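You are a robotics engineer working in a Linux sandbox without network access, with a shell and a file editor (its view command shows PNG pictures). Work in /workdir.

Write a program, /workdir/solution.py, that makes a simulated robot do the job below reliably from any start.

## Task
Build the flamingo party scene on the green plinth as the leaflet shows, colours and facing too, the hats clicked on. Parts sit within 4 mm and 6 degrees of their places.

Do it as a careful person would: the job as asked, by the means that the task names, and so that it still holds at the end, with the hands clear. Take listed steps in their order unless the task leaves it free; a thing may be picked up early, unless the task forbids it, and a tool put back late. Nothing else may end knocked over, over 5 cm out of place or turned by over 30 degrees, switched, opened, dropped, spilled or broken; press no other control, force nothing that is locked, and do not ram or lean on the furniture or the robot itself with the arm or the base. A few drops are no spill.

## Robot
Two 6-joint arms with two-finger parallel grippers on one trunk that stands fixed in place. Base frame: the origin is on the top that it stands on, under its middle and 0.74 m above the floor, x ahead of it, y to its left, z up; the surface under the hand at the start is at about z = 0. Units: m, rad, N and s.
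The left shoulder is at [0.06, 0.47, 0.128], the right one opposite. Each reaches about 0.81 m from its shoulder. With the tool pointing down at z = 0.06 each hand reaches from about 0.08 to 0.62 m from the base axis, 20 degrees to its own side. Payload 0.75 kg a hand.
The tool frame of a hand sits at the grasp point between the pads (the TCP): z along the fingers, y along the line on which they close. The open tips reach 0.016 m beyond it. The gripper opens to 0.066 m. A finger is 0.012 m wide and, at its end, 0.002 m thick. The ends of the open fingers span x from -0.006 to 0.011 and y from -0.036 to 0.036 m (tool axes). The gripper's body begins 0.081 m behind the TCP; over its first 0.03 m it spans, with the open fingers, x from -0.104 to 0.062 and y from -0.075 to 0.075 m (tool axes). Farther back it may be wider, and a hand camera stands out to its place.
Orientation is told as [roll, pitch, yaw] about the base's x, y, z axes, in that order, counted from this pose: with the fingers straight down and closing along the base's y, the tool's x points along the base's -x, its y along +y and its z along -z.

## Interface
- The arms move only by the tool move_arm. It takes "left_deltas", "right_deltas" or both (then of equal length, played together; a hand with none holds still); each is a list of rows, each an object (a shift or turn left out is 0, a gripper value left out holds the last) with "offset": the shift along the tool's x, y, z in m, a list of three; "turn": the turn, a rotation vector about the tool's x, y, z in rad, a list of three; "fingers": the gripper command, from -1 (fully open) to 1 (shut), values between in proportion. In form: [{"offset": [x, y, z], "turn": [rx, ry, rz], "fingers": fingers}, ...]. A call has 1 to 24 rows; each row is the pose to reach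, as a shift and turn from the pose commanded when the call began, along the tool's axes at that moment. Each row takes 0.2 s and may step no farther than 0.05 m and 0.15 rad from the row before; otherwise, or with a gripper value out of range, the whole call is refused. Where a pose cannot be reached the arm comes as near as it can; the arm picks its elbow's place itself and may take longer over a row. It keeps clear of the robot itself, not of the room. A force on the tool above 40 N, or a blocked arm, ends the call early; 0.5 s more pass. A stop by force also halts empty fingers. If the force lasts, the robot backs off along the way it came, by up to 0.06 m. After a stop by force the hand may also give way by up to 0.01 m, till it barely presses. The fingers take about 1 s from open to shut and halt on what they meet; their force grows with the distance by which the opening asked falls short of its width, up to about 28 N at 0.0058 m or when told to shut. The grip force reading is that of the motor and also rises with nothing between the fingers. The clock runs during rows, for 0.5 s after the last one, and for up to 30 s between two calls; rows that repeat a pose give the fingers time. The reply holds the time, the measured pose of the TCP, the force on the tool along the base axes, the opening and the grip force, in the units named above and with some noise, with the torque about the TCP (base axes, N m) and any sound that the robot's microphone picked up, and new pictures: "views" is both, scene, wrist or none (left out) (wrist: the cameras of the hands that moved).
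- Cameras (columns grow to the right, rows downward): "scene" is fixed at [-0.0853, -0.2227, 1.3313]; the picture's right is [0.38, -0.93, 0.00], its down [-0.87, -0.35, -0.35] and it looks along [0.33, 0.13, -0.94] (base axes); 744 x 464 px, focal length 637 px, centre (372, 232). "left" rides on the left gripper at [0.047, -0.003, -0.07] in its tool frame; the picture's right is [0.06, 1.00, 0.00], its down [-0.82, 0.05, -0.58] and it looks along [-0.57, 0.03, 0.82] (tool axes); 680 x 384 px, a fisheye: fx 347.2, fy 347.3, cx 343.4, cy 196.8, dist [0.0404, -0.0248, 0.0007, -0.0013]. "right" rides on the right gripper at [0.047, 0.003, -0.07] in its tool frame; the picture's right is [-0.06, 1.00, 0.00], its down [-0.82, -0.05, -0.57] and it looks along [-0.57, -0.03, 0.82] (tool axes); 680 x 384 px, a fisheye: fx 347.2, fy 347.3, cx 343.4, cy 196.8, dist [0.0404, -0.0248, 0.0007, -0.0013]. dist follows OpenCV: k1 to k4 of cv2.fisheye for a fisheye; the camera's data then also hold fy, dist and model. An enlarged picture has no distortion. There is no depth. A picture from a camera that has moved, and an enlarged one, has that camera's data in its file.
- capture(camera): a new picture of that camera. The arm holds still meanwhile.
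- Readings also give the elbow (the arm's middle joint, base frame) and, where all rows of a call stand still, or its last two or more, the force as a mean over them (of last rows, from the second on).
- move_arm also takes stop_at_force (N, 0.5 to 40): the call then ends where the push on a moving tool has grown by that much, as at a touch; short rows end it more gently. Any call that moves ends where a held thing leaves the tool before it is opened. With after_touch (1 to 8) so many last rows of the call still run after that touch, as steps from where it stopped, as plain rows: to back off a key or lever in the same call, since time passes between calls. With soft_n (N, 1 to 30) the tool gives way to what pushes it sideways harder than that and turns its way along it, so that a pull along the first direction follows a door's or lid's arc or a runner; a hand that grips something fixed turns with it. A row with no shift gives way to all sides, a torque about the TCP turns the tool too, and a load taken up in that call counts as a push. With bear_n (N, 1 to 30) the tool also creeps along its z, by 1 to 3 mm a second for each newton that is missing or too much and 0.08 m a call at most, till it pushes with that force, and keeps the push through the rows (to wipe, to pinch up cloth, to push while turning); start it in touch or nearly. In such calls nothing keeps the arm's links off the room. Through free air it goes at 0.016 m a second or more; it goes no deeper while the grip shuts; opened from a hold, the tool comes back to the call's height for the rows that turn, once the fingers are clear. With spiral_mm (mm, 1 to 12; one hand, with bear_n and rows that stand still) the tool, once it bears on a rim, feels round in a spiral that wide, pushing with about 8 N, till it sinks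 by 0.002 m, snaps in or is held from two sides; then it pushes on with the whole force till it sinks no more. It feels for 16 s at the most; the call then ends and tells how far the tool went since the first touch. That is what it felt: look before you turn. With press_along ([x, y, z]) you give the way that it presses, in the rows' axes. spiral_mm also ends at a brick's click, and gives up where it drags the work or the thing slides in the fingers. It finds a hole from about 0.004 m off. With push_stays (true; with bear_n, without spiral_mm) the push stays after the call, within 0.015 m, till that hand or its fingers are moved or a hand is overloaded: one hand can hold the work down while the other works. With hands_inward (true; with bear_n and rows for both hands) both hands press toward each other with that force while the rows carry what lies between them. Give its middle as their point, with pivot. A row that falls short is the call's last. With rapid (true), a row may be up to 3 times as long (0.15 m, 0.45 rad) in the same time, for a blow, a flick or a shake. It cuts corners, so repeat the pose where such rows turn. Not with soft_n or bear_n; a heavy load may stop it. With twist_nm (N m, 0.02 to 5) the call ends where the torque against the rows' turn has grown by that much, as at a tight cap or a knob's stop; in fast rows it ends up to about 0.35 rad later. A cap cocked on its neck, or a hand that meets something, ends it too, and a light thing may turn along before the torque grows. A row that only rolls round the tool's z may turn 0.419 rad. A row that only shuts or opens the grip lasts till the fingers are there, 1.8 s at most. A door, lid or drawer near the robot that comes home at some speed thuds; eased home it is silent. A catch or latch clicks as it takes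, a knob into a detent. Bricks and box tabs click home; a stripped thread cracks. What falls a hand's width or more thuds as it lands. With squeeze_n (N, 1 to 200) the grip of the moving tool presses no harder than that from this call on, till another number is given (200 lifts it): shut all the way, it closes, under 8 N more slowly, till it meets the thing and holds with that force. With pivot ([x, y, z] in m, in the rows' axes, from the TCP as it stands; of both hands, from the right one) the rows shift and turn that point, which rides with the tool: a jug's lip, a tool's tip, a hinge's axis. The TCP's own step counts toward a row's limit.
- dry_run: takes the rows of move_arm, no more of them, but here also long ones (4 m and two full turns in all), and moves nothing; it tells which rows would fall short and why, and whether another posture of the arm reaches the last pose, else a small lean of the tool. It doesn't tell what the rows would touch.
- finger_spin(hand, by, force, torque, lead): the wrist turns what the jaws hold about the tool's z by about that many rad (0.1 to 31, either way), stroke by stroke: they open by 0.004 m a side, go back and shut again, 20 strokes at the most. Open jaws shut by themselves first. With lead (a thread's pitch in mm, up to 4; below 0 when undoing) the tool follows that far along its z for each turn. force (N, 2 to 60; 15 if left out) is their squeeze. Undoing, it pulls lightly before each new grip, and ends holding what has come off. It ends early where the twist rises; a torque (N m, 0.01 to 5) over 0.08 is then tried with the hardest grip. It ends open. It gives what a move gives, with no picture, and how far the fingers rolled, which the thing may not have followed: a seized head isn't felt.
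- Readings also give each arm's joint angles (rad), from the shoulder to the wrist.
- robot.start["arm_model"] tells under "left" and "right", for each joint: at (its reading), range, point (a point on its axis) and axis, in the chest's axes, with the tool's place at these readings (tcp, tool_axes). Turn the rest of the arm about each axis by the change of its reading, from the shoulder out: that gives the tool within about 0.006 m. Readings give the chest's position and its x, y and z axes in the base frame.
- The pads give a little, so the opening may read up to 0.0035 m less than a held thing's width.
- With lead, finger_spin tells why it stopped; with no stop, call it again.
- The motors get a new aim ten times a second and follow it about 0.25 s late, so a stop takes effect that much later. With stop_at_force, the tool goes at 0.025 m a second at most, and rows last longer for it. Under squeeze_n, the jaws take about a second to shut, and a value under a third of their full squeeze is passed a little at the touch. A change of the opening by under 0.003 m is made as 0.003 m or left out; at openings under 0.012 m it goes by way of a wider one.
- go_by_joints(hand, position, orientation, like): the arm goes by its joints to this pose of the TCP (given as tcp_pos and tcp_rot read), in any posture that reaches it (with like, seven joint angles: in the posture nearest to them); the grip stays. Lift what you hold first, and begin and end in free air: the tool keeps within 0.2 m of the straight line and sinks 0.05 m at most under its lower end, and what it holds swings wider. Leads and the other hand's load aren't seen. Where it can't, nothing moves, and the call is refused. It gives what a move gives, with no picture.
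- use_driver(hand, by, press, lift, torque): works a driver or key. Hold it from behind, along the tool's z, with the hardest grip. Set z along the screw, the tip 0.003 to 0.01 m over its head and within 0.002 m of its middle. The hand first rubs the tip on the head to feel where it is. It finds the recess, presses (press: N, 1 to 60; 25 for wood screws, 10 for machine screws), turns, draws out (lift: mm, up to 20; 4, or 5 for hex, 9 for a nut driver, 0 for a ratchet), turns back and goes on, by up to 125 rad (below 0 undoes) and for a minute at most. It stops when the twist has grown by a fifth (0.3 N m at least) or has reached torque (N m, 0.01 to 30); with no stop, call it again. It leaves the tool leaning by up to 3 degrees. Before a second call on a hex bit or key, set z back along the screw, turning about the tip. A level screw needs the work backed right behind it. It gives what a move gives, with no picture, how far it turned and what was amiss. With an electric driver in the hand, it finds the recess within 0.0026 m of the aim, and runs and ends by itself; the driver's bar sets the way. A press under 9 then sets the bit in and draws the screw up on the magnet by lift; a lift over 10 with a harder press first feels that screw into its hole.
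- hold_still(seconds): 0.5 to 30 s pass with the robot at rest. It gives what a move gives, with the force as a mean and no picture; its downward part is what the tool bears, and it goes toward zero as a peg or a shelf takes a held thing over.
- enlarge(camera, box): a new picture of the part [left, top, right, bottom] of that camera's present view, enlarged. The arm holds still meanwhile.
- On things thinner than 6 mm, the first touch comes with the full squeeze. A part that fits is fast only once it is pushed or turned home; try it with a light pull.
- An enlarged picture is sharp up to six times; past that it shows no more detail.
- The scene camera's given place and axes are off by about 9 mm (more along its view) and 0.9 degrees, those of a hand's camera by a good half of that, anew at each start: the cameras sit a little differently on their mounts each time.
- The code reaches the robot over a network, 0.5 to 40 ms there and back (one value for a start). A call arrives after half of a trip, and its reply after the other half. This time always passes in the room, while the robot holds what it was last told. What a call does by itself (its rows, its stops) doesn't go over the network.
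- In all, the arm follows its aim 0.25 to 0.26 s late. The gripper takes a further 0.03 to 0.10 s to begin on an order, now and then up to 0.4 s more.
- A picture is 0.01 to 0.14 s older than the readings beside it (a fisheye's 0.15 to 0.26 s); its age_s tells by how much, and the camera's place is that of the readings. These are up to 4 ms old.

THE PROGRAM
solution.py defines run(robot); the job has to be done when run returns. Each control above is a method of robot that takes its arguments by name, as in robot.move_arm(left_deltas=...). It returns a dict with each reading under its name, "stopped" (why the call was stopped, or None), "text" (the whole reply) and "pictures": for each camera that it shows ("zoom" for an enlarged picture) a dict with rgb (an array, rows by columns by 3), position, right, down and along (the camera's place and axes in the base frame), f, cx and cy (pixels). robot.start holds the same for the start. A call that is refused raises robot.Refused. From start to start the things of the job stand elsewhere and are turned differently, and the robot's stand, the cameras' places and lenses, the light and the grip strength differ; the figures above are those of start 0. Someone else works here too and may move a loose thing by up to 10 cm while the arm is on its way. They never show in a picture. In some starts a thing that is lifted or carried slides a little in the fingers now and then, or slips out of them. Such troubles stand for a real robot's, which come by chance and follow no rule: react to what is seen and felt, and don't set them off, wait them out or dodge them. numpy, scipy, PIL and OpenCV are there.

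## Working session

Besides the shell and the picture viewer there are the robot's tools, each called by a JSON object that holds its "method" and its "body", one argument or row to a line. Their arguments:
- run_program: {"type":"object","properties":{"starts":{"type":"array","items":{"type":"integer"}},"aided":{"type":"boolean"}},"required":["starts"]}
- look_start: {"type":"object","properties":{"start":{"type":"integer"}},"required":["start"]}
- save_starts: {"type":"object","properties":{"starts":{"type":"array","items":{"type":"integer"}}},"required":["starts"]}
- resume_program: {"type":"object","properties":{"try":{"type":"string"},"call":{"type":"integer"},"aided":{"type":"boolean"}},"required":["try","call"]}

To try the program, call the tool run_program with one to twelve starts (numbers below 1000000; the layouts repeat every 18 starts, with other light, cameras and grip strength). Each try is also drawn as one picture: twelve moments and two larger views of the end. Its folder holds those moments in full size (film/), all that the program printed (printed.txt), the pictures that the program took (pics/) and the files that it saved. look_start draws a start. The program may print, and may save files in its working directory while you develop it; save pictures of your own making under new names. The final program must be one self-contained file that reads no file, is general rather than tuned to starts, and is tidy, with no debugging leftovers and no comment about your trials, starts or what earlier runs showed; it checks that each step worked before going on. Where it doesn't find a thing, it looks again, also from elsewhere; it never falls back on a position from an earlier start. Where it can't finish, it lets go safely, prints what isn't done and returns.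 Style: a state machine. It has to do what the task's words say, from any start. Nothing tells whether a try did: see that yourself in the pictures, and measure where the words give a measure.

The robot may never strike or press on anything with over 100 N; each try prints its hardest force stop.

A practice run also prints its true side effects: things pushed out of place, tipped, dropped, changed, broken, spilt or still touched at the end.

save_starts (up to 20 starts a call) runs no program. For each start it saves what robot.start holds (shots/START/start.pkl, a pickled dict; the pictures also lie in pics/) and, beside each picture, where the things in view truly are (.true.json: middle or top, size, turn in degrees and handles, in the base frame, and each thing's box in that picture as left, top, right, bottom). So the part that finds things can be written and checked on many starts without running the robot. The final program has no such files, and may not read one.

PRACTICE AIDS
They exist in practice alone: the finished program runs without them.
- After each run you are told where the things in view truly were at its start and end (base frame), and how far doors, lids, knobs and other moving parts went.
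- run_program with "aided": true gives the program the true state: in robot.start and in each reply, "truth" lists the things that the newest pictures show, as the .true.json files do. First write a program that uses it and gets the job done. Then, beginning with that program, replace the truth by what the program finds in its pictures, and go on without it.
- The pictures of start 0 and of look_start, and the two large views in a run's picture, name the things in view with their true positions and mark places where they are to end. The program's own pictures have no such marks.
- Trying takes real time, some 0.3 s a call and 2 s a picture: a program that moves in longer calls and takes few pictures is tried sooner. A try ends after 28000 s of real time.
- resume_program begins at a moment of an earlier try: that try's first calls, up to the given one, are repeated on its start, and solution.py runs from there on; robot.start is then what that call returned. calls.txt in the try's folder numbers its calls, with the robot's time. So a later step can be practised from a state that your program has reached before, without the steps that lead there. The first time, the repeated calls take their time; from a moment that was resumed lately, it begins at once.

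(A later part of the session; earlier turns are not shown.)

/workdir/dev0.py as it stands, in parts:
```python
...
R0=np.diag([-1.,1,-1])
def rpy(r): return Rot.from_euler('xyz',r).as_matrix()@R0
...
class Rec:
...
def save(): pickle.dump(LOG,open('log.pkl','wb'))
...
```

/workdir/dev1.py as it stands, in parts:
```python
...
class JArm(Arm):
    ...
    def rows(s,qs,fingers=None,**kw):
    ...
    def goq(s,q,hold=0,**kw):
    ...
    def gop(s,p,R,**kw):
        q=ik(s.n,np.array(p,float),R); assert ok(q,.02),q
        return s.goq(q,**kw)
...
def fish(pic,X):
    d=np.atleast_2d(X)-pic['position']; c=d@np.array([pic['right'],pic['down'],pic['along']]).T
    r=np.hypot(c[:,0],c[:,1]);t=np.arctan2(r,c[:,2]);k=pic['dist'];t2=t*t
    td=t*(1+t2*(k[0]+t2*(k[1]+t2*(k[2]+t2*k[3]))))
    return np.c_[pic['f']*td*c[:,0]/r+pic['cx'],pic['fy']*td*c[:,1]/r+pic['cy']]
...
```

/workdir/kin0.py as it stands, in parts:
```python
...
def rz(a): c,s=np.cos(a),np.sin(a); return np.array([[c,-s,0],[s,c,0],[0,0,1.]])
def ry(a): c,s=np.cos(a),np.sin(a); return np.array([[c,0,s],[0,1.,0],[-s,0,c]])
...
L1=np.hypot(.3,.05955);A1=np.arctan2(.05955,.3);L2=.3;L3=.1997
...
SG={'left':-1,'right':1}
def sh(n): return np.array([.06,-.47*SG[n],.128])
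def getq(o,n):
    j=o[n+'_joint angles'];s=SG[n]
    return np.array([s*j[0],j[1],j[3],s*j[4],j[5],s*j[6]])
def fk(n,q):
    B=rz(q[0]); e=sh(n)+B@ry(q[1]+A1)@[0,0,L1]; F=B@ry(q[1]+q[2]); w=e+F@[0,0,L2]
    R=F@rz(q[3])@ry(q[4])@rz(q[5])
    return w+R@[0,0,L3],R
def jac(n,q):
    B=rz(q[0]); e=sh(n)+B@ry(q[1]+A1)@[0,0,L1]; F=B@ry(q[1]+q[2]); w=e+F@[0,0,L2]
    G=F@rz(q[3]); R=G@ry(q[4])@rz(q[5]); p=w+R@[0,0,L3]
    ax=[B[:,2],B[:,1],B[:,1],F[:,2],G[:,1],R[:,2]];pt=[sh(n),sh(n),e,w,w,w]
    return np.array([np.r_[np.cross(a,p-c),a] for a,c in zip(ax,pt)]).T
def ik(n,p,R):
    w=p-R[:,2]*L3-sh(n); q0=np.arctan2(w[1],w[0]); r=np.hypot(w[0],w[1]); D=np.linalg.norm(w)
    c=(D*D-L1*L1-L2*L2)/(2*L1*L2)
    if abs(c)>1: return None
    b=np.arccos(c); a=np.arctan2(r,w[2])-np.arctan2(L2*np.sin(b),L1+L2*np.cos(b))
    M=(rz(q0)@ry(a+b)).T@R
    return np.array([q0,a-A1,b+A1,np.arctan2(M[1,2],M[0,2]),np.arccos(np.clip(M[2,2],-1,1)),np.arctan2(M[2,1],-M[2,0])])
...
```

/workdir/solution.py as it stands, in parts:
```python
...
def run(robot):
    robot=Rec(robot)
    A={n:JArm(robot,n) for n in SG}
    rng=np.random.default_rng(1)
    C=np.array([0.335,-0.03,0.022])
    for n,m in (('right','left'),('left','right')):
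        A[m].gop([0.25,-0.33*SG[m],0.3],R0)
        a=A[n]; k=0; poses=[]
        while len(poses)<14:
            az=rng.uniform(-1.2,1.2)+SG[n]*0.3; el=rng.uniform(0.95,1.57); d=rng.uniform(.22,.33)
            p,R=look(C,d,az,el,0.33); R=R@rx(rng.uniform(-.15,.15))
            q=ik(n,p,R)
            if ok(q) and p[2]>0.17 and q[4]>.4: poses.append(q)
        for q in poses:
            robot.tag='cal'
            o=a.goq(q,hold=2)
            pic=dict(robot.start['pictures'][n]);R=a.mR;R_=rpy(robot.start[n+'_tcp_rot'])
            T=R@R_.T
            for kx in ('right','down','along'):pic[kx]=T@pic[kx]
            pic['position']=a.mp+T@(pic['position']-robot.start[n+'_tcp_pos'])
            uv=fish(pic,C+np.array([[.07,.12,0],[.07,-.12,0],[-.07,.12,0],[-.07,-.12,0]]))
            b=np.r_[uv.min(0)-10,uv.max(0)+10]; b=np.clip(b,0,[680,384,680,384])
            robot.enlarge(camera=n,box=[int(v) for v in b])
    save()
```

View /workdir/viz/a.png

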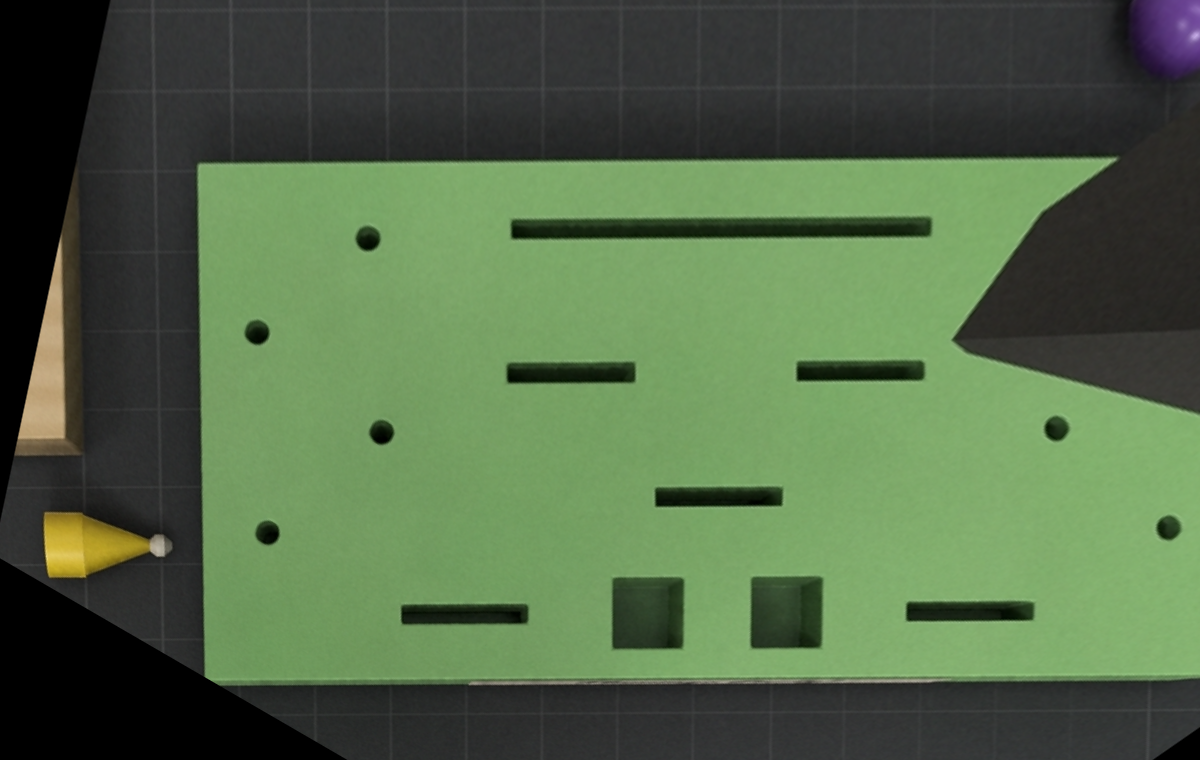

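```bash
cd /workdir; cat > vis0.py <<'E'
import cv2,numpy as np,pickle
from scipy.spatial.transform import Rotation as Rot
from scipy.optimize import least_squares
from scipy import ndimage
def T_(R,p):
    T=np.eye(4);T[:3,:3]=R;T[:3,3]=p;return T
def se3(v): return T_(Rot.from_rotvec(v[3:]).as_matrix(),v[:3])
def lg(T): return np.r_[T[:3,3],Rot.from_matrix(T[:3,:3]).as_rotvec()]
inv=np.linalg.inv
def camT(p):
    u,_,v=np.linalg.svd(np.array([p['right'],p['down'],p['along']]).T); return T_(u@v,p['position'])
def proj(p,T,X):
    c=(np.atleast_2d(X)-T[:3,3])@T[:3,:3]
    if 'dist' in p:
        r=np.hypot(c[:,0],c[:,1])+1e-12;t=np.arctan2(r,c[:,2]);k=p['dist'];t2=t*t
        td=t*(1+t2*(k[0]+t2*(k[1]+t2*(k[2]+t2*k[3]))))
        return np.c_[p['f']*td*c[:,0]/r+p['cx'],p['fy']*td*c[:,1]/r+p['cy']]
    return p['f']*c[:,:2]/c[:,2:]+[p['cx'],p['cy']]
def samp(im,uv): return cv2.remap(im,uv[...,0].astype('f4'),uv[...,1].astype('f4'),cv2.INTER_LINEAR,borderMode=cv2.BORDER_CONSTANT)
# geometry (mm): rects cx,cy,hx,hy ; holes cx,cy,r
RECT=np.array([[-46,62,2.4,15.4],[-46,-62,2.4,15.4],[-17,0,2.4,15.4],[13,35,2.4,15.4],[13,-35,2.4,15.4],[46,0,2.4,50.4],[-46,17,8.6,8.6],[-46,-17,8.6,8.6],[0,0,62,125]],float)
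HOLE=np.array([[-26,110,3],[-26,-110,3],[-2,82,3],[-2,-82,3],[22,112,3],[22,-112,3],[44,84,3],[44,-84,3]],float)
def edges(RECT,HOLE):
    P=[];N=[]
    for k,(cx,cy,hx,hy) in enumerate(RECT):
        sg=-1 if k==8 else 1
        ny,nx=(24,12) if k==8 else (12,2) if k==5 else (6,2) if k<5 else (5,5)
        for s in (1,-1):
            for t in (np.arange(ny)+1)/(ny+1)*2-1: P.append([cx+s*hx,cy+t*hy,0]);N.append([s*sg,0,0])
            for t in (np.arange(nx)+1)/(nx+1)*2-1: P.append([cx+t*hx,cy+s*hy,0]);N.append([0,s*sg,0])
    for cx,cy,r in HOLE:
        for a in np.arange(12)*np.pi/6: P.append([cx+r*np.cos(a),cy+r*np.sin(a),0]);N.append([np.cos(a),np.sin(a),0])
    return np.array(P)/1000,np.array(N,float)
def find(p,T,P,N,w):
    im=p['rgb'].astype('f4'); uv=proj(p,T,P); t=proj(p,T,P+1e-4*np.cross(N,[0,0,1]))-uv
    n=np.c_[-t[:,1],t[:,0]];n/=np.linalg.norm(n,axis=1)[:,None]
    n*=np.sign(((proj(p,T,P+1e-4*N)-uv)*n).sum(1))[:,None]
    s=np.arange(-w-2,w+2.01,.5); S=samp(im,uv[:,None]+s[None,:,None]*n[:,None])
    g=ndimage.gaussian_filter1d(S[...,1],1.5,axis=1,order=1)*2
    i=np.argmax(g[:,4:-4],1)+4;r=np.arange(len(i));a,b,c=g[r,i-1],g[r,i],g[r,i+1]
    d=s[i]+.5*np.clip(.5*(a-c)/(a-2*b+c-1e-9),-1,1)
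    o=S[r,i+4]; okk=(b>8)&(o[:,1]>1.2*o[:,0])&(o[:,1]>1.2*o[:,2])&(i>4)&(i<len(s)-5)&(uv>w+3).all(1)&(uv<np.array(im.shape[1::-1])-w-3).all(1)
    return uv+d[:,None]*n,n,okk
def refine(p,T,P,N,ws=(8,4,2)):
    for w in ws:
        m,n,k=find(p,T,P,N,w)
        f=lambda v:((proj(p,T@se3(v),P[k])-m[k])*n[k]).sum(1)
        r=least_squares(f,np.zeros(6),loss='cauchy',f_scale=w/6,x_scale=.001);T=T@se3(r.x)
    return T,(m,n,k),r.fun
def coarse(p,T,P,N):
    "T: guess of camera in the plinth frame; match dark blobs in a rectified picture"
    s=.001;v,u=np.mgrid[-130:130,-190:190];X=np.dstack([v*s,u*s,0*u]).reshape(-1,3)
    im=samp(p['rgb'].astype('f4'),proj(p,T,X).reshape(260,380,2))
    g=((im[...,1]>1.2*im[...,0])&(im[...,1]>1.2*im[...,2])&(im[...,1]>.7*np.percentile(im[...,1][(im[...,1]>1.2*im[...,0])&(im[...,1]>1.2*im[...,2])],70))).astype('u1')
    cs,h=cv2.findContours(g,cv2.RETR_CCOMP,cv2.CHAIN_APPROX_NONE)
    B=np.array([(c[:,0,::-1].mean(0)-[130,190]) for c,hh in zip(cs,h[0]) if hh[3]>=0 and cv2.contourArea(c)>12])
    M=np.r_[RECT[:8,:2],HOLE[:,:2]];best=None
    for a in np.arange(-.12,.12,.02):
        Rm=np.array([[np.cos(a),-np.sin(a)],[np.sin(a),np.cos(a)]]);Mr=M@Rm.T
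        for t in (B[:,None]-Mr[None]).reshape(-1,2):
            D=np.linalg.norm(B[:,None]-Mr[None]-t,axis=2);sc=np.exp(-(D.min(1)/5)**2).sum()
            if best is None or sc>best[0]:best=(sc,D)
    D=best[1];k=D.min(1)<9;j=D.argmin(1)[k]
    uv=proj(p,T,np.c_[B[k]*s,np.zeros(k.sum())]);Xm=np.c_[M[j]*s,np.zeros(k.sum())]
    r=least_squares(lambda v:(proj(p,T@se3(v),Xm)-uv).ravel(),np.zeros(6),loss='soft_l1',x_scale=.001)
    return T@se3(r.x)
E
cat > /tmp/ba.py <<'E'
import sys;sys.path.insert(0,'/workdir')
from vis0 import *
L=pickle.load(open('runs/007_start0/log.pkl','rb'))
Ps=[e[2]['pictures']['zoom'] for e in L if e[0]=='enlarge']
W=T_(np.eye(3),[.315,-.045,.022]);R,H=RECT.copy(),HOLE.copy();P,N=edges(R,H)
Ts=[coarse(p,inv(W)@camT(p),P,N) for p in Ps]
for it in range(3):
    P,N=edges(R,H);out=[refine(p,T,P,N,(6,3,2) if it==0 else (3,2)) for p,T in zip(Ps,Ts)];Ts=[o[0] for o in out]
    print(np.round([o[2].std() for o in out],2))
    def f(x):
        R2=R+x[:36].reshape(9,4);H2=H+x[36:60].reshape(8,3);P2,_=edges(R2,H2);r=[]
        for i,(p,o) in enumerate(zip(Ps,out)):
            m,n,k=o[1];r.append(((proj(p,Ts[i]@se3(x[62+6*i:68+6*i]/1000),P2[k])-m[k])*n[k]).sum(1)-x[60])
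        r.append(100*np.array([R2[8,0],R2[8,1],H2[0,0]-H2[1,0]+H2[4,0]-H2[5,0],H2[0,1]-H2[1,1]-220]))
        return np.concatenate(r)
    r=least_squares(f,np.zeros(62+6*len(Ps)),loss='soft_l1',f_scale=.3,max_nfev=6);x=r.x
    R=R+x[:36].reshape(9,4);H=H+x[36:60].reshape(8,3);Ts=[T@se3(x[62+6*i:68+6*i]/1000) for i,T in enumerate(Ts)]
    print('bias',x[60],r.fun.std())
np.set_printoptions(precision=2,suppress=True);print(R);print(H)
pickle.dump(Ts,open('/tmp/Ts.pkl','wb'))
E
time python3 /tmp/ba.py
```

```text
[0.5  0.6  0.55 0.53 0.43 0.62 0.55 0.77 0.59 0.57 0.75 0.65 0.6  0.5
 0.5  0.5  0.47 0.46 0.57 0.57 0.54 0.53 0.47 0.49 0.53 0.46 0.51 0.48]
bias 0.03013312454185859 0.21091097508910286
[0.24 0.23 0.26 0.24 0.28 0.24 0.26 0.27 0.26 0.23 0.3  0.25 0.26 0.24
 0.23 0.25 0.23 0.23 0.25 0.22 0.22 0.24 0.24 0.23 0.21 0.2  0.21 0.21]
bias 0.06612075980615613 0.16127993021250514
[0.12 0.13 0.16 0.15 0.17 0.16 0.16 0.13 0.16 0.12 0.19 0.13 0.15 0.15
 0.12 0.15 0.14 0.15 0.13 0.16 0.1  0.14 0.13 0.13 0.15 0.09 0.17 0.17]
bias 0.11557067266112576 0.1482170356157311
[[-46.    61.9    2.42  15.57]
 [-45.96 -61.99   2.35  15.63]
 [ -1.17  -0.09  19.05  15.52]
 [ 17.47  36.01   7.85  15.58]
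 [ 12.11 -34.11   2.4   15.51]
 [ 46.    -0.02   2.31  50.61]
 [-46.01  16.96   8.75   8.75]
 [-46.01 -17.01   8.75   8.75]
 [ -0.    -0.    61.88 125.83]]
[[ -26.    110.02    2.92]
 [ -25.98 -109.98    2.93]
 [  -1.97   81.98    2.9 ]
 [  -1.99  -82.      2.92]
 [  22.02  112.01    2.91]
 [  22.   -111.99    2.92]
 [  44.03   85.      2.91]
 [  43.99  -84.98    2.91]]
real	0m14.716s
user	0m17.652s
sys	0m0.500s
```

```bash
cd /workdir; python3 - <<'E'
s=open('vis0.py').read()
s=s.replace("[[-46,62,2.4,15.4],[-46,-62,2.4,15.4],[-17,0,2.4,15.4],[13,35,2.4,15.4],[13,-35,2.4,15.4],[46,0,2.4,50.4],[-46,17,8.6,8.6],[-46,-17,8.6,8.6],[0,0,62,125]]","[[-46,62,2.4,15.5],[-46,-62,2.4,15.5],[-18,0,2.4,15.5],[12,36,2.4,15.5],[12,-34,2.4,15.5],[46,0,2.4,50.5],[-46,17,8.75,8.75],[-46,-17,8.75,8.75],[0,0,62,126]]").replace("44,84","44,85").replace("44,-84","44,-85").replace(",3]",",2.9]").replace("T[:3,2.9]","T[:3,3]")
open('vis0.py','w').write(s)
E
python3 /tmp/ba.py | tail -19
cat > /tmp/arm.py <<'E'
import sys;sys.path.insert(0,'/workdir')
from vis0 import *
from kin0 import *
from dev0 import rpy
np.set_printoptions(precision=2,suppress=True,linewidth=170)
L=pickle.load(open('runs/007_start0/log.pkl','rb'));Ts=pickle.load(open('/tmp/Ts.pkl','rb'))
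D=[];prev={}
for i,e in enumerate(L):
    if e[0]=='enlarge':
        n=e[1]['camera'];o=L[i-1][2];Tr=T_(rpy(o[n+'_tcp_rot']),o[n+'_tcp_pos']);Tc=camT(e[2]['pictures']['zoom'])
        q=ik(n,Tr[:3,3],Tr[:3,:3]);dq=o['qcmd']-prev.get(n,getq(L[0][2],n));prev[n]=o['qcmd']
        D.append((n,q,Tc,inv(Tr)@Tc,dq,o['qcmd'],np.r_[o[n+'_ft_force'],o[n+'_moment']]))
for d in D[:3]+D[14:17]: print(d[0],1000*lg(d[3]))
for d in D: print(d[0][0],d[4],1000*(d[5]-d[1]),-jac(d[0],d[1]).T@d[6])
pickle.dump((D,Ts),open('/tmp/D.pkl','wb'))
E
python3 /tmp/arm.py
```

```text
 0.11 0.1  0.13 0.15 0.12 0.19 0.09 0.12 0.12 0.12 0.15 0.09 0.15 0.14]
bias 0.1269481048412302 0.15061879796026484
[[-46.    61.91   2.42  15.57]
 [-45.95 -61.99   2.35  15.63]
 [-17.92  -0.09   2.31  15.52]
 [ 12.02  36.01   2.41  15.59]
 [ 12.06 -34.11   2.35  15.51]
 [ 46.    -0.02   2.31  50.62]
 [-46.01  16.97   8.75   8.75]
 [-46.01 -17.01   8.75   8.76]
 [ -0.     0.    61.87 125.82]]
[[ -25.99  110.03    2.93]
 [ -25.98 -109.97    2.93]
 [  -1.97   81.98    2.91]
 [  -1.99  -82.      2.93]
 [  22.02  112.01    2.92]
 [  22.   -111.99    2.93]
 [  44.02   85.      2.91]
 [  43.99  -84.98    2.91]]
right [  46.72    1.56  -70.91 -468.31 -496.27 1574.38]
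right [  47.09    1.55  -70.48 -468.14 -495.35 1575.73]
right [  47.07    1.5   -70.51 -469.   -496.29 1575.07]
left [  46.43   -3.44  -69.63 -487.09 -461.21 1461.08]
left [  46.67   -3.35  -69.48 -487.63 -460.43 1459.53]
left [  46.65   -3.3   -69.46 -488.54 -460.83 1459.86]
r [ 0.27  0.41 -0.51 -0.08  0.04  0.41] [-0.26  8.85 -9.99  5.11  3.84  5.67] [ 0.47 -2.04 -4.71 -0.04 -3.83  0.02]
r [ 0.12 -0.42  0.76 -0.18 -0.49 -0.4 ] [ -0.46 -27.91  10.1    5.55  -8.15  -7.82] [-0.03  0.49  3.6   0.32  2.29 -0.05]
r [-0.3   0.61 -0.91  0.4   0.56  0.23] [ -3.57 -15.97  42.15   5.61 -27.74   2.55] [-0.44 -2.7  -4.6   0.17 -4.06  0.03]
r [ 0.16 -0.15  0.32 -0.24 -0.28  0.58] [  1.92 -35.29   7.46   1.18  -3.37   3.68] [-0.16  1.31  4.88  0.07  4.03  0.02]
r [-0.01 -0.31  0.42 -0.08 -0.19 -1.46] [ -6.43 -29.13   7.5    6.2   -6.33  -7.14] [-0.85 -0.01  3.28 -0.09  2.55 -0.01]
r [-0.24  0.32 -0.53  0.45  0.28  1.21] [-3.85  5.72 -1.18  6.16 -1.68 -0.03] [-1.45 -2.18 -4.8   0.15 -3.77  0.01]
r [ 0.22 -0.01  0.02 -0.33 -0.06  0.44] [ 1.25 -0.77  1.45  2.06 -1.56  5.76] [0.49 1.61 1.67 0.16 0.68 0.03]
r [-0.05 -0.12  0.18 -0.02  0.03 -1.97] [ -4.99 -34.31  11.95   1.21  -3.17  -8.33] [-0.92  0.91  4.38 -0.25  3.75 -0.03]
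r [-0.1   0.08 -0.02  0.25 -0.13  1.48] [-4.83  6.37 -0.89  6.35 -7.56 -2.02] [-0.66 -1.01 -3.26  0.06 -2.72  0.03]
r [ 0.41  0.04 -0.12 -0.52  0.24  0.14] [ 0.07  6.79 -5.97  2.42  2.41 -1.87] [ 0.6  -0.16 -1.85 -0.06 -1.85  0.04]
r [-0.33 -0.29  0.52  0.32 -0.47 -1.61] [ -6.65 -28.     5.3    8.79  -3.04  -8.62] [-0.37  0.4   3.97 -0.03  2.73 -0.  ]
r [-0.09  0.11 -0.31  0.19  0.34 -0.23] [-2.19  9.74 -9.21  2.98  3.63 -4.94] [-0.84 -1.45 -4.26  0.04 -2.85 -0.02]
r [ 0.14 -0.23  0.31 -0.15 -0.25  0.69] [  1.4  -22.89   0.92   0.93  -0.58   0.88] [-0.1   0.43  4.12 -0.11  2.82  0.02]
r [-0.15 -0.16  0.24  0.15 -0.15 -0.59] [ -6.05 -21.1    5.46   6.89  -1.23 -11.31] [-0.05  0.26  3.73 -0.23  2.36  0.02]
l [-0.3   0.34 -0.54  0.16  0.12  0.33] [-0.92  6.91 -3.3  -2.44 -3.34  0.84] [-0.83 -1.4  -3.76  0.02 -3.43  0.05]
l [-0.05 -0.21  0.55  0.08 -0.51 -0.18] [  1.16 -32.52  12.96  -5.38 -12.84   1.87] [ 1.02  0.38  4.24 -0.    2.99  0.  ]
l [ 0.1   0.32 -0.75 -0.19  0.61  0.22] [  6.73   8.08  -6.67 -10.95   7.57   6.9 ] [ 0.04 -3.14 -4.89  0.05 -3.94  0.05]
l [-0.03  0.07  0.08  0.09 -0.11 -0.2 ] [-1.96  4.29 15.62 -1.87 -9.65 -6.53] [ 0.11  1.59  1.19  0.05  0.28 -0.02]
l [ 0.06 -0.23  0.33 -0.13 -0.23  0.44] [  5.78 -35.24  12.04 -10.86  -7.96   9.17] [ 0.21  1.5   5.16 -0.09  3.93 -0.  ]
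l [ 0.01  0.21 -0.34  0.08  0.22  0.52] [ 2.37  2.55  4.73 -1.61 -4.5   5.69] [-0.78 -2.59 -4.94  0.02 -4.16  0.01]
l [-0.22 -0.2   0.15  0.14  0.01 -1.26] [  1.77 -31.19   6.23  -5.96  -0.41  -2.94] [ 0.28 -0.21  1.94  0.02  2.39 -0.04]
l [ 0.28  0.08  0.05 -0.34 -0.13  1.04] [ 3.23  6.73  7.34 -6.55 -4.06  3.66] [-0.05  0.63 -0.72 -0.11 -1.11  0.02]
l [-0.12 -0.08  0.09  0.14 -0.11 -0.91] [ -0.93 -33.39   7.31  -0.98  -1.31   0.47] [-0.12  0.14  2.95 -0.06  2.82 -0.01]
l [ 0.01  0.24 -0.38  0.02  0.21 -0.53] [ 3.59  1.03  5.58 -2.54 -3.24 -7.21] [ 0.18 -2.65 -4.7   0.19 -4.26 -0.05]
l [ 0.14 -0.35  0.35 -0.06 -0.04  1.87] [  6.04 -36.79  22.08  -7.55 -12.     9.01] [-0.29  1.28  4.69 -0.09  3.99  0.04]
l [-0.12  0.43 -0.47  0.1   0.21 -0.94] [ 0.91 -3.47 15.51 -7.75 -6.63 -3.37] [-0.02  0.04 -1.16  0.03 -1.77 -0.03]
l [ 0.16 -0.49  0.7  -0.22 -0.41  0.95] [  2.84 -32.34  14.34  -5.65 -12.39   7.59] [ 0.1   1.16  4.73  0.2   3.35 -0.02]
l [-0.03  0.07  0.05  0.02 -0.14 -0.05] [-1.06  9.06  8.62 -4.73 -6.41 -0.54] [-0.41  2.    1.32 -0.   -0.06 -0.01]
```

```bash
cd /workdir; cat > /tmp/arm2.py <<'E'
import sys;sys.path.insert(0,'/workdir')
from vis0 import *
from kin0 import *
np.set_printoptions(precision=2,suppress=True,linewidth=170)
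D,Ts=pickle.load(open('/tmp/D.pkl','rb'))
def grav(n,q):
    B=rz(q[0]); e=sh(n)+B@ry(q[1]+A1)@[0,0,L1]; F=B@ry(q[1]+q[2]); w=e+F@[0,0,L2]
    G=F@rz(q[3]); R=G@ry(q[4])@rz(q[5])
    ax=[B[:,2],B[:,1],B[:,1],F[:,2],G[:,1],R[:,2]];pt=[sh(n),sh(n),e,w,w,w]
    ms=[(1,.79,sh(n)+.7*(e-sh(n))),(2,.75,e+.55*(w-e)),(4,.8,w+R@[-.01,0,.08])]
    return np.array([sum(np.cross(c-pt[j],[0,0,-9.81*m])@ax[j] for l,m,c in ms if l>=j) for j in range(6)])
mt={n:np.mean([lg(d[3]) for d in D if d[0]==n],0) for n in SG}
def fit(comp,back,show=False):
    def f(x,w=True):
        W=T_(rz(x[2]/1000),[.315+x[0]/1000,-.045+x[1]/1000,.022]);r=[]
        for d,T in zip(D,Ts):
            y=x[3:27] if d[0]=='left' else x[27:]
            q=d[1]+(y[:6]+comp*y[12:18]*grav(d[0],d[1])+back*y[18:24]*np.sign(d[4]))/1000
            p,R=fk(d[0],q);Tc=T_(R,p)@se3(mt[d[0]])@se3(y[6:12]/1000)
            r.append(1000*lg(inv(Tc)@W@T)*([1,1,1,.3,.3,.3] if w else 1))
        return np.r_[np.ravel(r),x*.005] if w else np.array(r)
    r=least_squares(f,np.zeros(51));x=r.x;e=f(x,False)
    print(comp,back,'rms',e.std(0));print(x[:3])
    for y in (x[3:27],x[27:]): print(y.reshape(4,6)[[0,1]+[2]*comp+[3]*back])
    if show:print(e)
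fit(0,0);fit(1,0);fit(1,1)
print(grav(D[0][0],D[0][1]))
E
python3 /tmp/arm2.py
```

```text
0 0 rms [0.41 0.51 0.31 1.35 1.31 1.2 ]
[-3.96  2.14 12.12]
[[ 30.82 -10.85   4.43 -49.85  30.11   9.06]
 [ -6.76  -5.8    6.1   -6.66  -6.83   6.73]]
[[ 11.32   6.76   4.43 -13.95 -16.37 -13.05]
 [ -2.7    1.66  -4.13 -11.41  12.71  -6.93]]
1 0 rms [0.41 0.49 0.31 1.29 1.21 1.19]
[-4.05  2.79 12.46]
[[ 31.11 -17.05  -3.83 -48.88  33.63   9.08]
 [ -6.79  -6.08   6.63  -8.09  -7.59   6.09]
 [  0.     0.49   2.84  11.38 -13.72   0.  ]]
[[ 11.97  11.5   -4.35 -13.74 -16.28 -12.91]
 [ -2.62   1.84  -4.51 -11.16  12.4   -6.96]
 [ -0.    -0.36   1.88  -5.51  -5.36   0.  ]]
1 1 rms [0.41 0.47 0.3  1.19 1.1  1.14]
[-4.14  2.81 12.66]
[[ 31.04 -15.79 -18.12 -49.11  34.68   8.9 ]
 [ -6.83  -6.26   6.9   -8.05  -7.35   6.18]
 [ -0.     0.28   6.73   9.01 -16.65   0.  ]
 [  0.27   0.07  -0.66  -0.25  -0.24  -0.4 ]]
[[ 12.28  10.1  -17.27 -13.5  -15.31 -12.91]
 [ -2.61   1.71  -4.06 -11.7   12.12  -7.09]
 [ -0.    -0.19   5.15  -0.19   0.32   0.  ]
 [  0.35   0.49   0.6    0.76   0.76  -0.22]]
[0.   7.61 3.46 0.12 0.06 0.  ]
```

```bash
cd /workdir
cat > solution.py <<'E'
import sys; sys.path.insert(0,'/workdir')
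from dev1 import *
def run(robot):
    robot=Rec(robot)
    A={n:JArm(robot,n) for n in SG}
    rng=np.random.default_rng(1)
    A['left'].gop([0.25,0.33,0.3],R0)
    a=A['right']; P=np.array([.3,-.06,.1]); q0=ik('right',P,R0)
    a.goq(q0,hold=2)
    robot.tag='stair'
    for d in [1]*12+[-1]*22+[1]*16: a.rows([a.q+d*np.array([.001,.003,.002,.002,.002,.002])])
    robot.tag='hold'
    for i in range(6): a.rows([a.q]*5)
    for amp in (1,.6):
      for i in range(5):
        robot.tag='away'; a.goq(q0+rng.choice([-1,1],6)*.04)
        robot.tag='dither%g'%amp
        a.rows([q0+(-1)**k*(1-k/16)*amp*np.array([.015,.04,.03,.015,.015,.015]) for k in range(17)])
    for i in range(8):
        t=P+[.0004*i,0,0]
        robot.tag='away'; a.goq(ik('right',t+[0,0,.02],R0)+[.015,0,0,.02,0,.02])
        robot.tag='approach'
        a.rows([ik('right',t+[0,0,h],R0) for h in (.015,.01,.006,.003,.001,0,0)])
    save()
E
```

```text
(no output)
```

{"method": "run_program", "body": {
  "starts": [0]
}}

```text
start 0: the program crashed; ended at 50 s after 60 calls; force stops 0; side effects: none; picture: runs/008_start0/film.png
truly, at the start (base frame, m): flamingo figure middle [0.427, 0.23, 0.067], turned -90.0 degrees; flamingo figure middle [0.427, 0.15, 0.061], turned -90.0 degrees; balloon bunch middle [0.377, 0.23, 0.03], turned -90.0 degrees; balloon bunch middle [0.377, 0.15, 0.03], turned -90.0 degrees; balloon bunch middle [0.327, 0.19, 0.03], turned -90.0 degrees; backdrop middle [0.477, 0.19, 0.091], turned -90.0 degrees; tall balloon middle [0.427, -0.346, 0.065], turned -90.0 degrees; tall balloon middle [0.467, -0.224, 0.065], turned -90.0 degrees; short balloon middle [0.394, -0.36, 0.026], turned -59.0 degrees; short balloon middle [0.484, -0.373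, 0.011], turned 122.0 degrees; tall balloon middle [0.466, -0.304, 0.065], turned -90.0 degrees; tall balloon middle [0.428, -0.264, 0.065], turned -90.0 degrees; short balloon middle [0.315, -0.21, 0.013], turned 158.0 degrees; short balloon middle [0.433, -0.148, 0.013], turned -61.0 degrees; toy present middle [0.239, -0.387, 0.014], turned 92.0 degrees; toy present middle [0.234, -0.215, 0.02], turned 71.0 degrees
truly, at the end (base frame, m): flamingo figure middle [0.427, 0.23, 0.067], turned -90.0 degrees; flamingo figure middle [0.427, 0.15, 0.061], turned -90.0 degrees; balloon bunch middle [0.377, 0.23, 0.03], turned -90.0 degrees; balloon bunch middle [0.377, 0.15, 0.03], turned -90.0 degrees; balloon bunch middle [0.327, 0.19, 0.03], turned -90.0 degrees; backdrop middle [0.477, 0.19, 0.091], turned -90.0 degrees; tall balloon middle [0.427, -0.346, 0.065], turned -90.0 degrees; tall balloon middle [0.467, -0.224, 0.065], turned -90.0 degrees; short balloon middle [0.394, -0.36, 0.026], turned -59.0 degrees; short balloon middle [0.484, -0.373, 0.011], turned 122.0 degrees; tall balloon middle [0.466, -0.304, 0.065], turned -90.0 degrees; tall balloon middle [0.428, -0.264, 0.065], turned -90.0 degrees; short balloon middle [0.315, -0.21, 0.013], turned 158.0 degrees; short balloon middle [0.433, -0.148, 0.013], turned -61.0 degrees; toy present middle [0.234, -0.215, 0.02], turned 71.0 degrees; party hat middle [0.286, 0.107, 0.012], turned -151.0 degrees
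Traceback (most recent call last):
  File "solution.py", line 18, in run
    a.rows([q0+(-1)**k*(1-k/16)*amp*np.array([.015,.04,.03,.015,.015,.015]) for k in range(17)])
    ~~~~~~^^^^^^^^^^^^^^^^^^^^^^^^^^^^^^^^^^^^^^^^^^^^^^^^^^^^^^^^^^^^^^^^^^^^^^^^^^^^^^^^^^^^^^
  File "/workdir/dev1.py", line 13, in rows
    o=s.r.move_arm(**{s.n+'_deltas':rows},**kw)
  File "/workdir/dev0.py", line 11, in f
    o=getattr(s.r,n)(**kw); o['wall']=time.time()-t; LOG.append((n,kw,o,s.tag)); return o
Refused: row 2 steps farther than a row can; nothing moved
```

```bash
cd /workdir; d=$(ls -d runs/* | tail -1); echo $d; python3 - <<E
import numpy as np,pickle
from kin0 import *
from dev0 import rpy
np.set_printoptions(precision=1,suppress=True,linewidth=170)
L=pickle.load(open('$d/log.pkl','rb'))
q0=L[2][2]['qcmd']
for i,e in enumerate(L[2:]):
    o=e[2]
    if e[3]=='away' or (e[3]=='stair' and i%2):continue
    q=ik('right',np.array(o['right_tcp_pos']),rpy(o['right_tcp_rot']))
    if e[3] in('stair','hold'): print(e[3][0],1000*(o['qcmd']-q0)[:3],1000*(q-q0),o['right_ft_force'])
    else: print(e[3],1000*(o['right_tcp_pos']-o['cmd'][0]),1000*(q-o['qcmd']),o['right_ft_force'])
E
```

```text
runs/008_start0Traceback (most recent call last):
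  File "<stdin>", line 5, in <module>
FileNotFoundError: [Errno 2] No such file or directory: 'runs/008_start0/log.pkl'
```

```bash
cd /workdir; python3 - <<'E'
s=open('solution.py').read()
s=s.replace("for amp in (1,.6)","for amp in (.7,.45)").replace("def run(robot):","def run(robot):\n    try: main(robot)\n    finally: save()\ndef main(robot):")
open('solution.py','w').write(s)
E
cat > /tmp/st.py <<'E'
import sys;sys.path.insert(0,'/workdir')
import numpy as np,pickle,glob
from kin0 import *
from dev0 import rpy
np.set_printoptions(precision=1,suppress=True,linewidth=170)
L=pickle.load(open(sorted(glob.glob('runs/*'))[-1]+'/log.pkl','rb'))
q0=L[2][2]['qcmd']
for i,e in enumerate(L[2:]):
    o=e[2]
    if e[3]=='away' or (e[3]=='stair' and i%2):continue
    q=ik('right',np.array(o['right_tcp_pos']),rpy(o['right_tcp_rot']))
    if e[3] in('stair','hold'): print(e[3][0],1000*(o['qcmd']-q0)[:3],1000*(q-q0),o['right_ft_force'])
    else: print(e[3],1000*(o['right_tcp_pos']-o['cmd'][0]),1000*(q-o['qcmd']),o['right_ft_force'])
E
```

```text
(no output)
```

{"method": "run_program", "body": {
  "starts": [0]
}}

```text
start 0: the program crashed; ended at 69 s after 68 calls; force stops 0; side effects: none; picture: runs/009_start0/film.png
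truly, at the start (base frame, m): flamingo figure middle [0.427, 0.23, 0.067], turned -90.0 degrees; flamingo figure middle [0.427, 0.15, 0.061], turned -90.0 degrees; balloon bunch middle [0.377, 0.23, 0.03], turned -90.0 degrees; balloon bunch middle [0.377, 0.15, 0.03], turned -90.0 degrees; balloon bunch middle [0.327, 0.19, 0.03], turned -90.0 degrees; backdrop middle [0.477, 0.19, 0.091], turned -90.0 degrees; tall balloon middle [0.427, -0.346, 0.065], turned -90.0 degrees; tall balloon middle [0.467, -0.224, 0.065], turned -90.0 degrees; short balloon middle [0.394, -0.36, 0.026], turned -59.0 degrees; short balloon middle [0.484, -0.373, 0.011], turned 122.0 degrees; tall balloon middle [0.466, -0.304, 0.065], turned -90.0 degrees; tall balloon middle [0.428, -0.264, 0.065], turned -90.0 degrees; short balloon middle [0.315, -0.21, 0.013], turned 158.0 degrees; short balloon middle [0.433, -0.148, 0.013], turned -61.0 degrees; toy present middle [0.239, -0.387, 0.014], turned 92.0 degrees; toy present middle [0.234, -0.215, 0.02], turned 71.0 degrees
truly, at the end (base frame, m): flamingo figure middle [0.427, 0.23, 0.067], turned -90.0 degrees; flamingo figure middle [0.427, 0.15, 0.061], turned -90.0 degrees; balloon bunch middle [0.377, 0.23, 0.03], turned -90.0 degrees; balloon bunch middle [0.377, 0.15, 0.03], turned -90.0 degrees; balloon bunch middle [0.327, 0.19, 0.03], turned -90.0 degrees; backdrop middle [0.477, 0.19, 0.091], turned -90.0 degrees; tall balloon middle [0.427, -0.346, 0.065], turned -90.0 degrees; tall balloon middle [0.467, -0.224, 0.065], turned -90.0 degrees; short balloon middle [0.394, -0.36, 0.026], turned -59.0 degrees; short balloon middle [0.484, -0.373, 0.011], turned 122.0 degrees; tall balloon middle [0.466, -0.304,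 0.065], turned -90.0 degrees; tall balloon middle [0.428, -0.264, 0.065], turned -90.0 degrees; short balloon middle [0.315, -0.21, 0.013], turned 158.0 degrees; short balloon middle [0.433, -0.148, 0.013], turned -61.0 degrees; toy present middle [0.234, -0.215, 0.02], turned 71.0 degrees; party hat middle [0.286, 0.107, 0.012], turned -151.0 degrees
Traceback (most recent call last):
  File "solution.py", line 4, in run
    try: main(robot)
         ~~~~^^^^^^^
  File "solution.py", line 21, in main
    a.rows([q0+(-1)**k*(1-k/16)*amp*np.array([.015,.04,.03,.015,.015,.015]) for k in range(17)])
    ~~~~~~^^^^^^^^^^^^^^^^^^^^^^^^^^^^^^^^^^^^^^^^^^^^^^^^^^^^^^^^^^^^^^^^^^^^^^^^^^^^^^^^^^^^^^
  File "/workdir/dev1.py", line 13, in rows
    o=s.r.move_arm(**{s.n+'_deltas':rows},**kw)
  File "/workdir/dev0.py", line 11, in f
    o=getattr(s.r,n)(**kw); o['wall']=time.time()-t; LOG.append((n,kw,o,s.tag)); return o
Refused: row 1 steps farther than a row can; nothing moved
```

```bash
cd /workdir; python3 /tmp/st.py
```

```text
 [1.7 0.4 5.9] [-1.6 -7.4 -8.2 -2.6  6.  -1. ] [1.0, 1.6, 4.6]
s [2. 6. 4.] [-0.6 -4.9  0.4 -1.6  1.2 -0.2] [1.9, 0.9, 4.0]
s [ 4. 12.  8.] [ 2.6  3.2  0.   1.7  8.1 12.1] [0.7, -0.3, 2.6]
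s [ 6. 18. 12.] [ 3.1  9.3  9.9  5.4 10.2 13.5] [2.4, 3.0, 3.5]
s [ 8. 24. 16.] [ 5.8 14.4 11.5 11.7 17.1 16.4] [-1.8, -2.1, 0.9]
s [10. 30. 20.] [ 6.5 20.  14.2 14.9 22.  18. ] [-1.4, -2.8, 1.8]
s [12. 36. 24.] [ 8.4 26.  20.  19.  26.  20.2] [-2.1, -3.8, 1.7]
s [10. 30. 20.] [ 9.2 28.5 19.8 16.  26.8 18.7] [-3.8, -8.6, -1.1]
s [ 8. 24. 16.] [ 9.1 28.9 18.8 14.1 20.6 20.3] [-1.3, -2.1, -0.4]
s [ 6. 18. 12.] [ 9.  28.2 15.1  9.  13.  19.9] [1.3, 4.4, 0.2]
s [ 4. 12.  8.] [ 5.8 28.6 10.4  9.2 12.1  9.8] [-3.1, -4.7, -4.1]
s [2. 6. 4.] [ 6.  28.   5.3  1.7 10.3 10.2] [0.9, 1.4, -3.5]
s [0. 0. 0.] [ 2.3 28.1 -0.3  0.6  7.2  5.8] [-1.5, -2.2, -4.5]
s [-2. -6. -4.] [-0.3 27.2 -1.5 -3.9  2.2 -4.5] [0.6, 2.9, -4.7]
s [ -4. -12.  -8.] [ -0.5  18.8  -1.6 -10.7  -3.7  -4.8] [1.3, 3.0, -5.3]
s [ -6. -18. -12.] [ -3.   13.7 -11.  -14.   -7.3  -6.5] [3.7, 6.8, -1.8]
s [ -8. -24. -16.] [ -4.2   6.7 -14.2 -16.7 -10.3  -7.2] [-0.5, -0.3, -5.4]
s [-10. -30. -20.] [ -8.4  -0.8 -14.  -19.2 -17.8 -20. ] [1.8, 5.4, -3.4]
s [ -8. -24. -16.] [ -8.9  -2.4 -14.4 -19.5 -15.7 -13.5] [0.6, 0.4, -3.4]
s [ -6. -18. -12.] [ -7.2  -2.5 -14.2 -17.   -6.2 -12.3] [1.2, 1.1, -1.5]
s [ -4. -12.  -8.] [ -6.5  -2.4 -11.2 -14.8  -9.  -12.1] [5.6, 8.3, 1.3]
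s [-2. -6. -4.] [ -4.3  -2.8  -8.7 -10.3  -4.9  -4.9] [2.3, 2.4, 1.7]
s [0. 0. 0.] [-2.1 -3.9 -4.7 -4.8 -1.2 -4. ] [2.7, 3.9, 2.2]
s [2. 6. 4.] [-1.5 -2.9 -1.4  1.   2.6  0.3] [1.0, -0.6, 3.0]
s [ 4. 12.  8.] [ 0.3 -0.6  6.2  4.4  5.   3.2] [0.2, 0.6, 3.4]
s [ 6. 18. 12.] [ 3.4  4.5 14.2  4.7  5.7 14.1] [-2.3, -3.6, 0.9]
h [ 6. 18. 12.] [ 4.8  5.8 12.8  5.5  8.5 15.2] [0.5, -0.7, 2.5]
h [ 6. 18. 12.] [ 5.   5.5 14.6  5.5  7.  15.5] [-0.4, -1.3, 1.7]
h [ 6. 18. 12.] [ 5.4  6.4 14.9  4.5  7.5 16.1] [0.1, -0.7, 1.5]
h [ 6. 18. 12.] [ 5.3  6.4 16.   5.4  6.9 15.7] [-1.0, -2.2, 2.2]
h [ 6. 18. 12.] [ 5.8  7.3 15.2  4.4  8.5 16.5] [-1.3, -2.1, 1.5]
h [ 6. 18. 12.] [ 6.   7.4 16.1  4.4  7.6 16.6] [-1.2, -2.0, 2.0]
dither0.7 [ 0.1 -0.1 -9. ] [ 0.8 18.   1.6 -2.8 -4.9  4.5] [7.9, 12.0, 0.3]
dither0.7 [ 0.  -1.5 -8.9] [-1.2 16.7  3.3 -0.9 -0.9 -3.1] [4.7, 7.9, -0.4]
dither0.7 [-0.5 -1.6 -8.6] [-0.  16.5  2.8 -1.9  1.7  0.4] [-2.8, -3.3, -3.7]
dither0.7 [ 0.1 -1.  -0.7] [-0.5 -1.3  4.6 -1.9 -2.   2. ] [-1.5, 1.0, 1.7]
```

```bash
cd /workdir; cat > solution.py <<'E'
import sys; sys.path.insert(0,'/workdir')
from dev1 import *
def run(robot):
    try: main(robot)
    finally: save()
def main(robot):
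    robot=Rec(robot)
    A={n:JArm(robot,n) for n in SG}
    rng=np.random.default_rng(1)
    A['left'].gop([0.25,0.33,0.3],R0)
    a=A['right']; P=np.array([.3,-.06,.1]); q0=ik('right',P,R0)
    a.goq(q0,hold=2)
    K=lambda t,h:ik('right',t+[0,0,h],R0)
    B=np.array([.015,0,0,.02,0,.02])
    for name,hs in (('smooth',(.02,.014,.009,.005,.002,0,0)),('fast',(.01,0,0)),('lin',(.024,.02,.016,.012,.008,.004,0,0))):
        for i in range(7):
            t=P+np.r_[rng.uniform(-.001,.001,2),0]
            robot.tag=name
            a.rows([K(t,.032)+B]*2+[K(t,h)+B*max(0,h-.005)/.027 for h in hs])
            robot.tag=name+'_wait'; a.rows([a.q]*3)
            robot.tag=name+'_down'; a.rows([K(t,-.004)]*2)
    for i in range(7):
        t=P+np.r_[rng.uniform(-.001,.001,2),0]
        robot.tag='pull'
        B=np.array([.015,-.06,.03,.02,.02,.02])
        a.rows([K(t,0)+B*f for f in (.5,1,1,.6,.3,.1,0,0)])
        robot.tag='pull_wait'; a.rows([a.q]*3)
        robot.tag='pull_down'; a.rows([K(t,-.004)]*2)
E
cat > /tmp/st.py <<'E'
import sys;sys.path.insert(0,'/workdir')
import numpy as np,pickle,glob
from kin0 import *
from dev0 import rpy
np.set_printoptions(precision=2,suppress=True,linewidth=170)
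L=pickle.load(open(sorted(glob.glob('runs/*'))[-1]+'/log.pkl','rb'))
G={}
for e in L[3:]:
    o=e[2];q=ik('right',np.array(o['right_tcp_pos']),rpy(o['right_tcp_rot']))
    G.setdefault(e[3],[]).append(np.r_[1000*(o['right_tcp_pos']-o['cmd'][0]),1000*(q-o['qcmd'])])
for k,v in G.items():
    v=np.array(v);print(k,v.mean(0),'\n      sd',v.std(0))
    if '_' not in k:print(v[:,:3].T)
E
```

```text
(no output)
```

{"method": "run_program", "body": {
  "starts": [0]
}}

```text
start 0: the program ran to its end; ended at 120 s after 86 calls; force stops 0; side effects: none; picture: runs/010_start0/film.png
truly, at the start (base frame, m): flamingo figure middle [0.427, 0.23, 0.067], turned -90.0 degrees; flamingo figure middle [0.427, 0.15, 0.061], turned -90.0 degrees; balloon bunch middle [0.377, 0.23, 0.03], turned -90.0 degrees; balloon bunch middle [0.377, 0.15, 0.03], turned -90.0 degrees; balloon bunch middle [0.327, 0.19, 0.03], turned -90.0 degrees; backdrop middle [0.477, 0.19, 0.091], turned -90.0 degrees; tall balloon middle [0.427, -0.346, 0.065], turned -90.0 degrees; tall balloon middle [0.467, -0.224, 0.065], turned -90.0 degrees; short balloon middle [0.394, -0.36, 0.026], turned -59.0 degrees; short balloon middle [0.484, -0.373, 0.011], turned 122.0 degrees; tall balloon middle [0.466, -0.304, 0.065], turned -90.0 degrees; tall balloon middle [0.428, -0.264, 0.065], turned -90.0 degrees; short balloon middle [0.315, -0.21, 0.013], turned 158.0 degrees; short balloon middle [0.433, -0.148, 0.013], turned -61.0 degrees; toy present middle [0.239, -0.387, 0.014], turned 92.0 degrees; toy present middle [0.234, -0.215, 0.02], turned 71.0 degrees
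truly, at the end (base frame, m): flamingo figure middle [0.427, 0.23, 0.067], turned -90.0 degrees; flamingo figure middle [0.427, 0.15, 0.061], turned -90.0 degrees; balloon bunch middle [0.377, 0.23, 0.03], turned -90.0 degrees; balloon bunch middle [0.377, 0.15, 0.03], turned -90.0 degrees; balloon bunch middle [0.327, 0.19, 0.03], turned -90.0 degrees; backdrop middle [0.477, 0.19, 0.091], turned -90.0 degrees; tall balloon middle [0.427, -0.346, 0.065], turned -90.0 degrees; tall balloon middle [0.467, -0.224, 0.065], turned -90.0 degrees; short balloon middle [0.394, -0.36, 0.026], turned -59.0 degrees; short balloon middle [0.484, -0.373, 0.011], turned 122.0 degrees; tall balloon middle [0.466, -0.304, 0.065], turned -90.0 degrees; tall balloon middle [0.428, -0.264, 0.065], turned -90.0 degrees; short balloon middle [0.315, -0.21, 0.013], turned 158.0 degrees; short balloon middle [0.433, -0.148, 0.013], turned -61.0 degrees; toy present middle [0.234, -0.215, 0.02], turned 71.0 degrees; party hat middle [0.286, 0.107, 0.012], turned -151.0 degrees
```

```bash
cd /workdir; python3 /tmp/st.py
```

```text
smooth [ -0.57   1.8    3.54   2.9   -1.04 -10.45   0.1    7.91   3.73] 
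      sd [0.31 0.25 1.29 0.75 2.55 1.84 0.81 1.46 2.13]
[[-0.02 -0.49 -0.52 -0.66 -0.9  -1.01 -0.36]
 [ 1.9   2.1   1.85  1.88  2.04  1.42  1.42]
 [ 6.5   3.9   3.    3.2   2.3   2.7   3.2 ]]
smooth_wait [-0.57  1.55  3.19  2.46 -0.79 -9.63  0.49  7.89  3.21] 
      sd [0.31 0.27 1.16 0.89 2.58 1.35 1.14 1.04 2.22]
smooth_down [ -0.31   1.86   4.83   2.69  -3.45 -10.95  -0.4    8.23   3.49] 
      sd [0.35 0.28 0.95 0.68 1.84 1.39 0.86 0.9  2.37]
fast [-0.69  1.51  1.69  2.5   0.84 -7.15  0.88  4.83  3.57] 
      sd [0.26 0.31 1.41 0.69 1.94 3.13 0.68 3.62 2.61]
[[-0.61 -0.77 -0.51 -0.5  -0.37 -1.12 -0.98]
 [ 1.29  1.59  0.98  1.34  1.84  1.95  1.55]
 [ 0.6   1.6  -0.6   2.5   4.    2.7   1.  ]]
fast_wait [-0.65  1.33  1.43  2.36  0.96 -6.46  0.59  4.51  2.93] 
      sd [0.27 0.31 1.36 0.63 2.24 2.51 0.95 2.67 2.67]
fast_down [-0.29  1.58  3.49  2.02 -2.34 -8.15  0.46  5.46  2.33] 
      sd [0.25 0.26 0.84 0.61 1.83 1.69 0.97 2.22 2.01]
lin [-0.46  1.62  2.56  2.45  0.62 -9.78  0.25  7.31  3.39] 
      sd [0.26 0.38 1.08 0.78 2.14 1.48 1.73 1.51 3.21]
[[-0.22 -0.03 -0.55 -0.63 -0.48 -0.42 -0.88]
 [ 1.86  0.97  1.55  1.87  1.24  2.18  1.69]
 [ 3.    0.6   3.6   3.3   1.6   2.1   3.7 ]]
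lin_wait [-0.43  1.41  2.21  2.29  0.65 -8.66 -0.05  6.66  3.31] 
      sd [0.26 0.37 1.04 0.62 2.   1.71 1.41 1.63 3.19]
lin_down [-0.26  1.62  3.84  2.14 -2.46 -9.18  0.12  6.59  3.25] 
      sd [0.25 0.35 1.07 0.89 2.07 1.91 2.03 1.54 2.82]
pull [-2.27 -1.36  2.66  1.89 -9.6   6.51  1.97  4.05  2.13] 
      sd [0.45 0.31 0.26 0.63 1.49 2.54 2.2  3.11 2.43]
[[-2.59 -2.48 -2.32 -1.2  -2.37 -2.58 -2.38]
 [-1.62 -1.32 -1.51 -0.64 -1.37 -1.5  -1.56]
 [ 2.7   2.6   2.6   3.1   2.9   2.3   2.4 ]]
pull_wait [-2.05 -1.18  2.74  1.84 -9.23  5.61  1.56  3.84  2.18] 
      sd [0.44 0.28 0.23 0.59 1.12 2.07 2.04 2.32 2.22]
pull_down [ -0.66   0.6    5.6    1.65 -10.43  -2.22   0.45   3.65   2.09] 
      sd [0.52 0.49 0.73 0.62 1.69 2.19 2.88 2.31 2.64]
```

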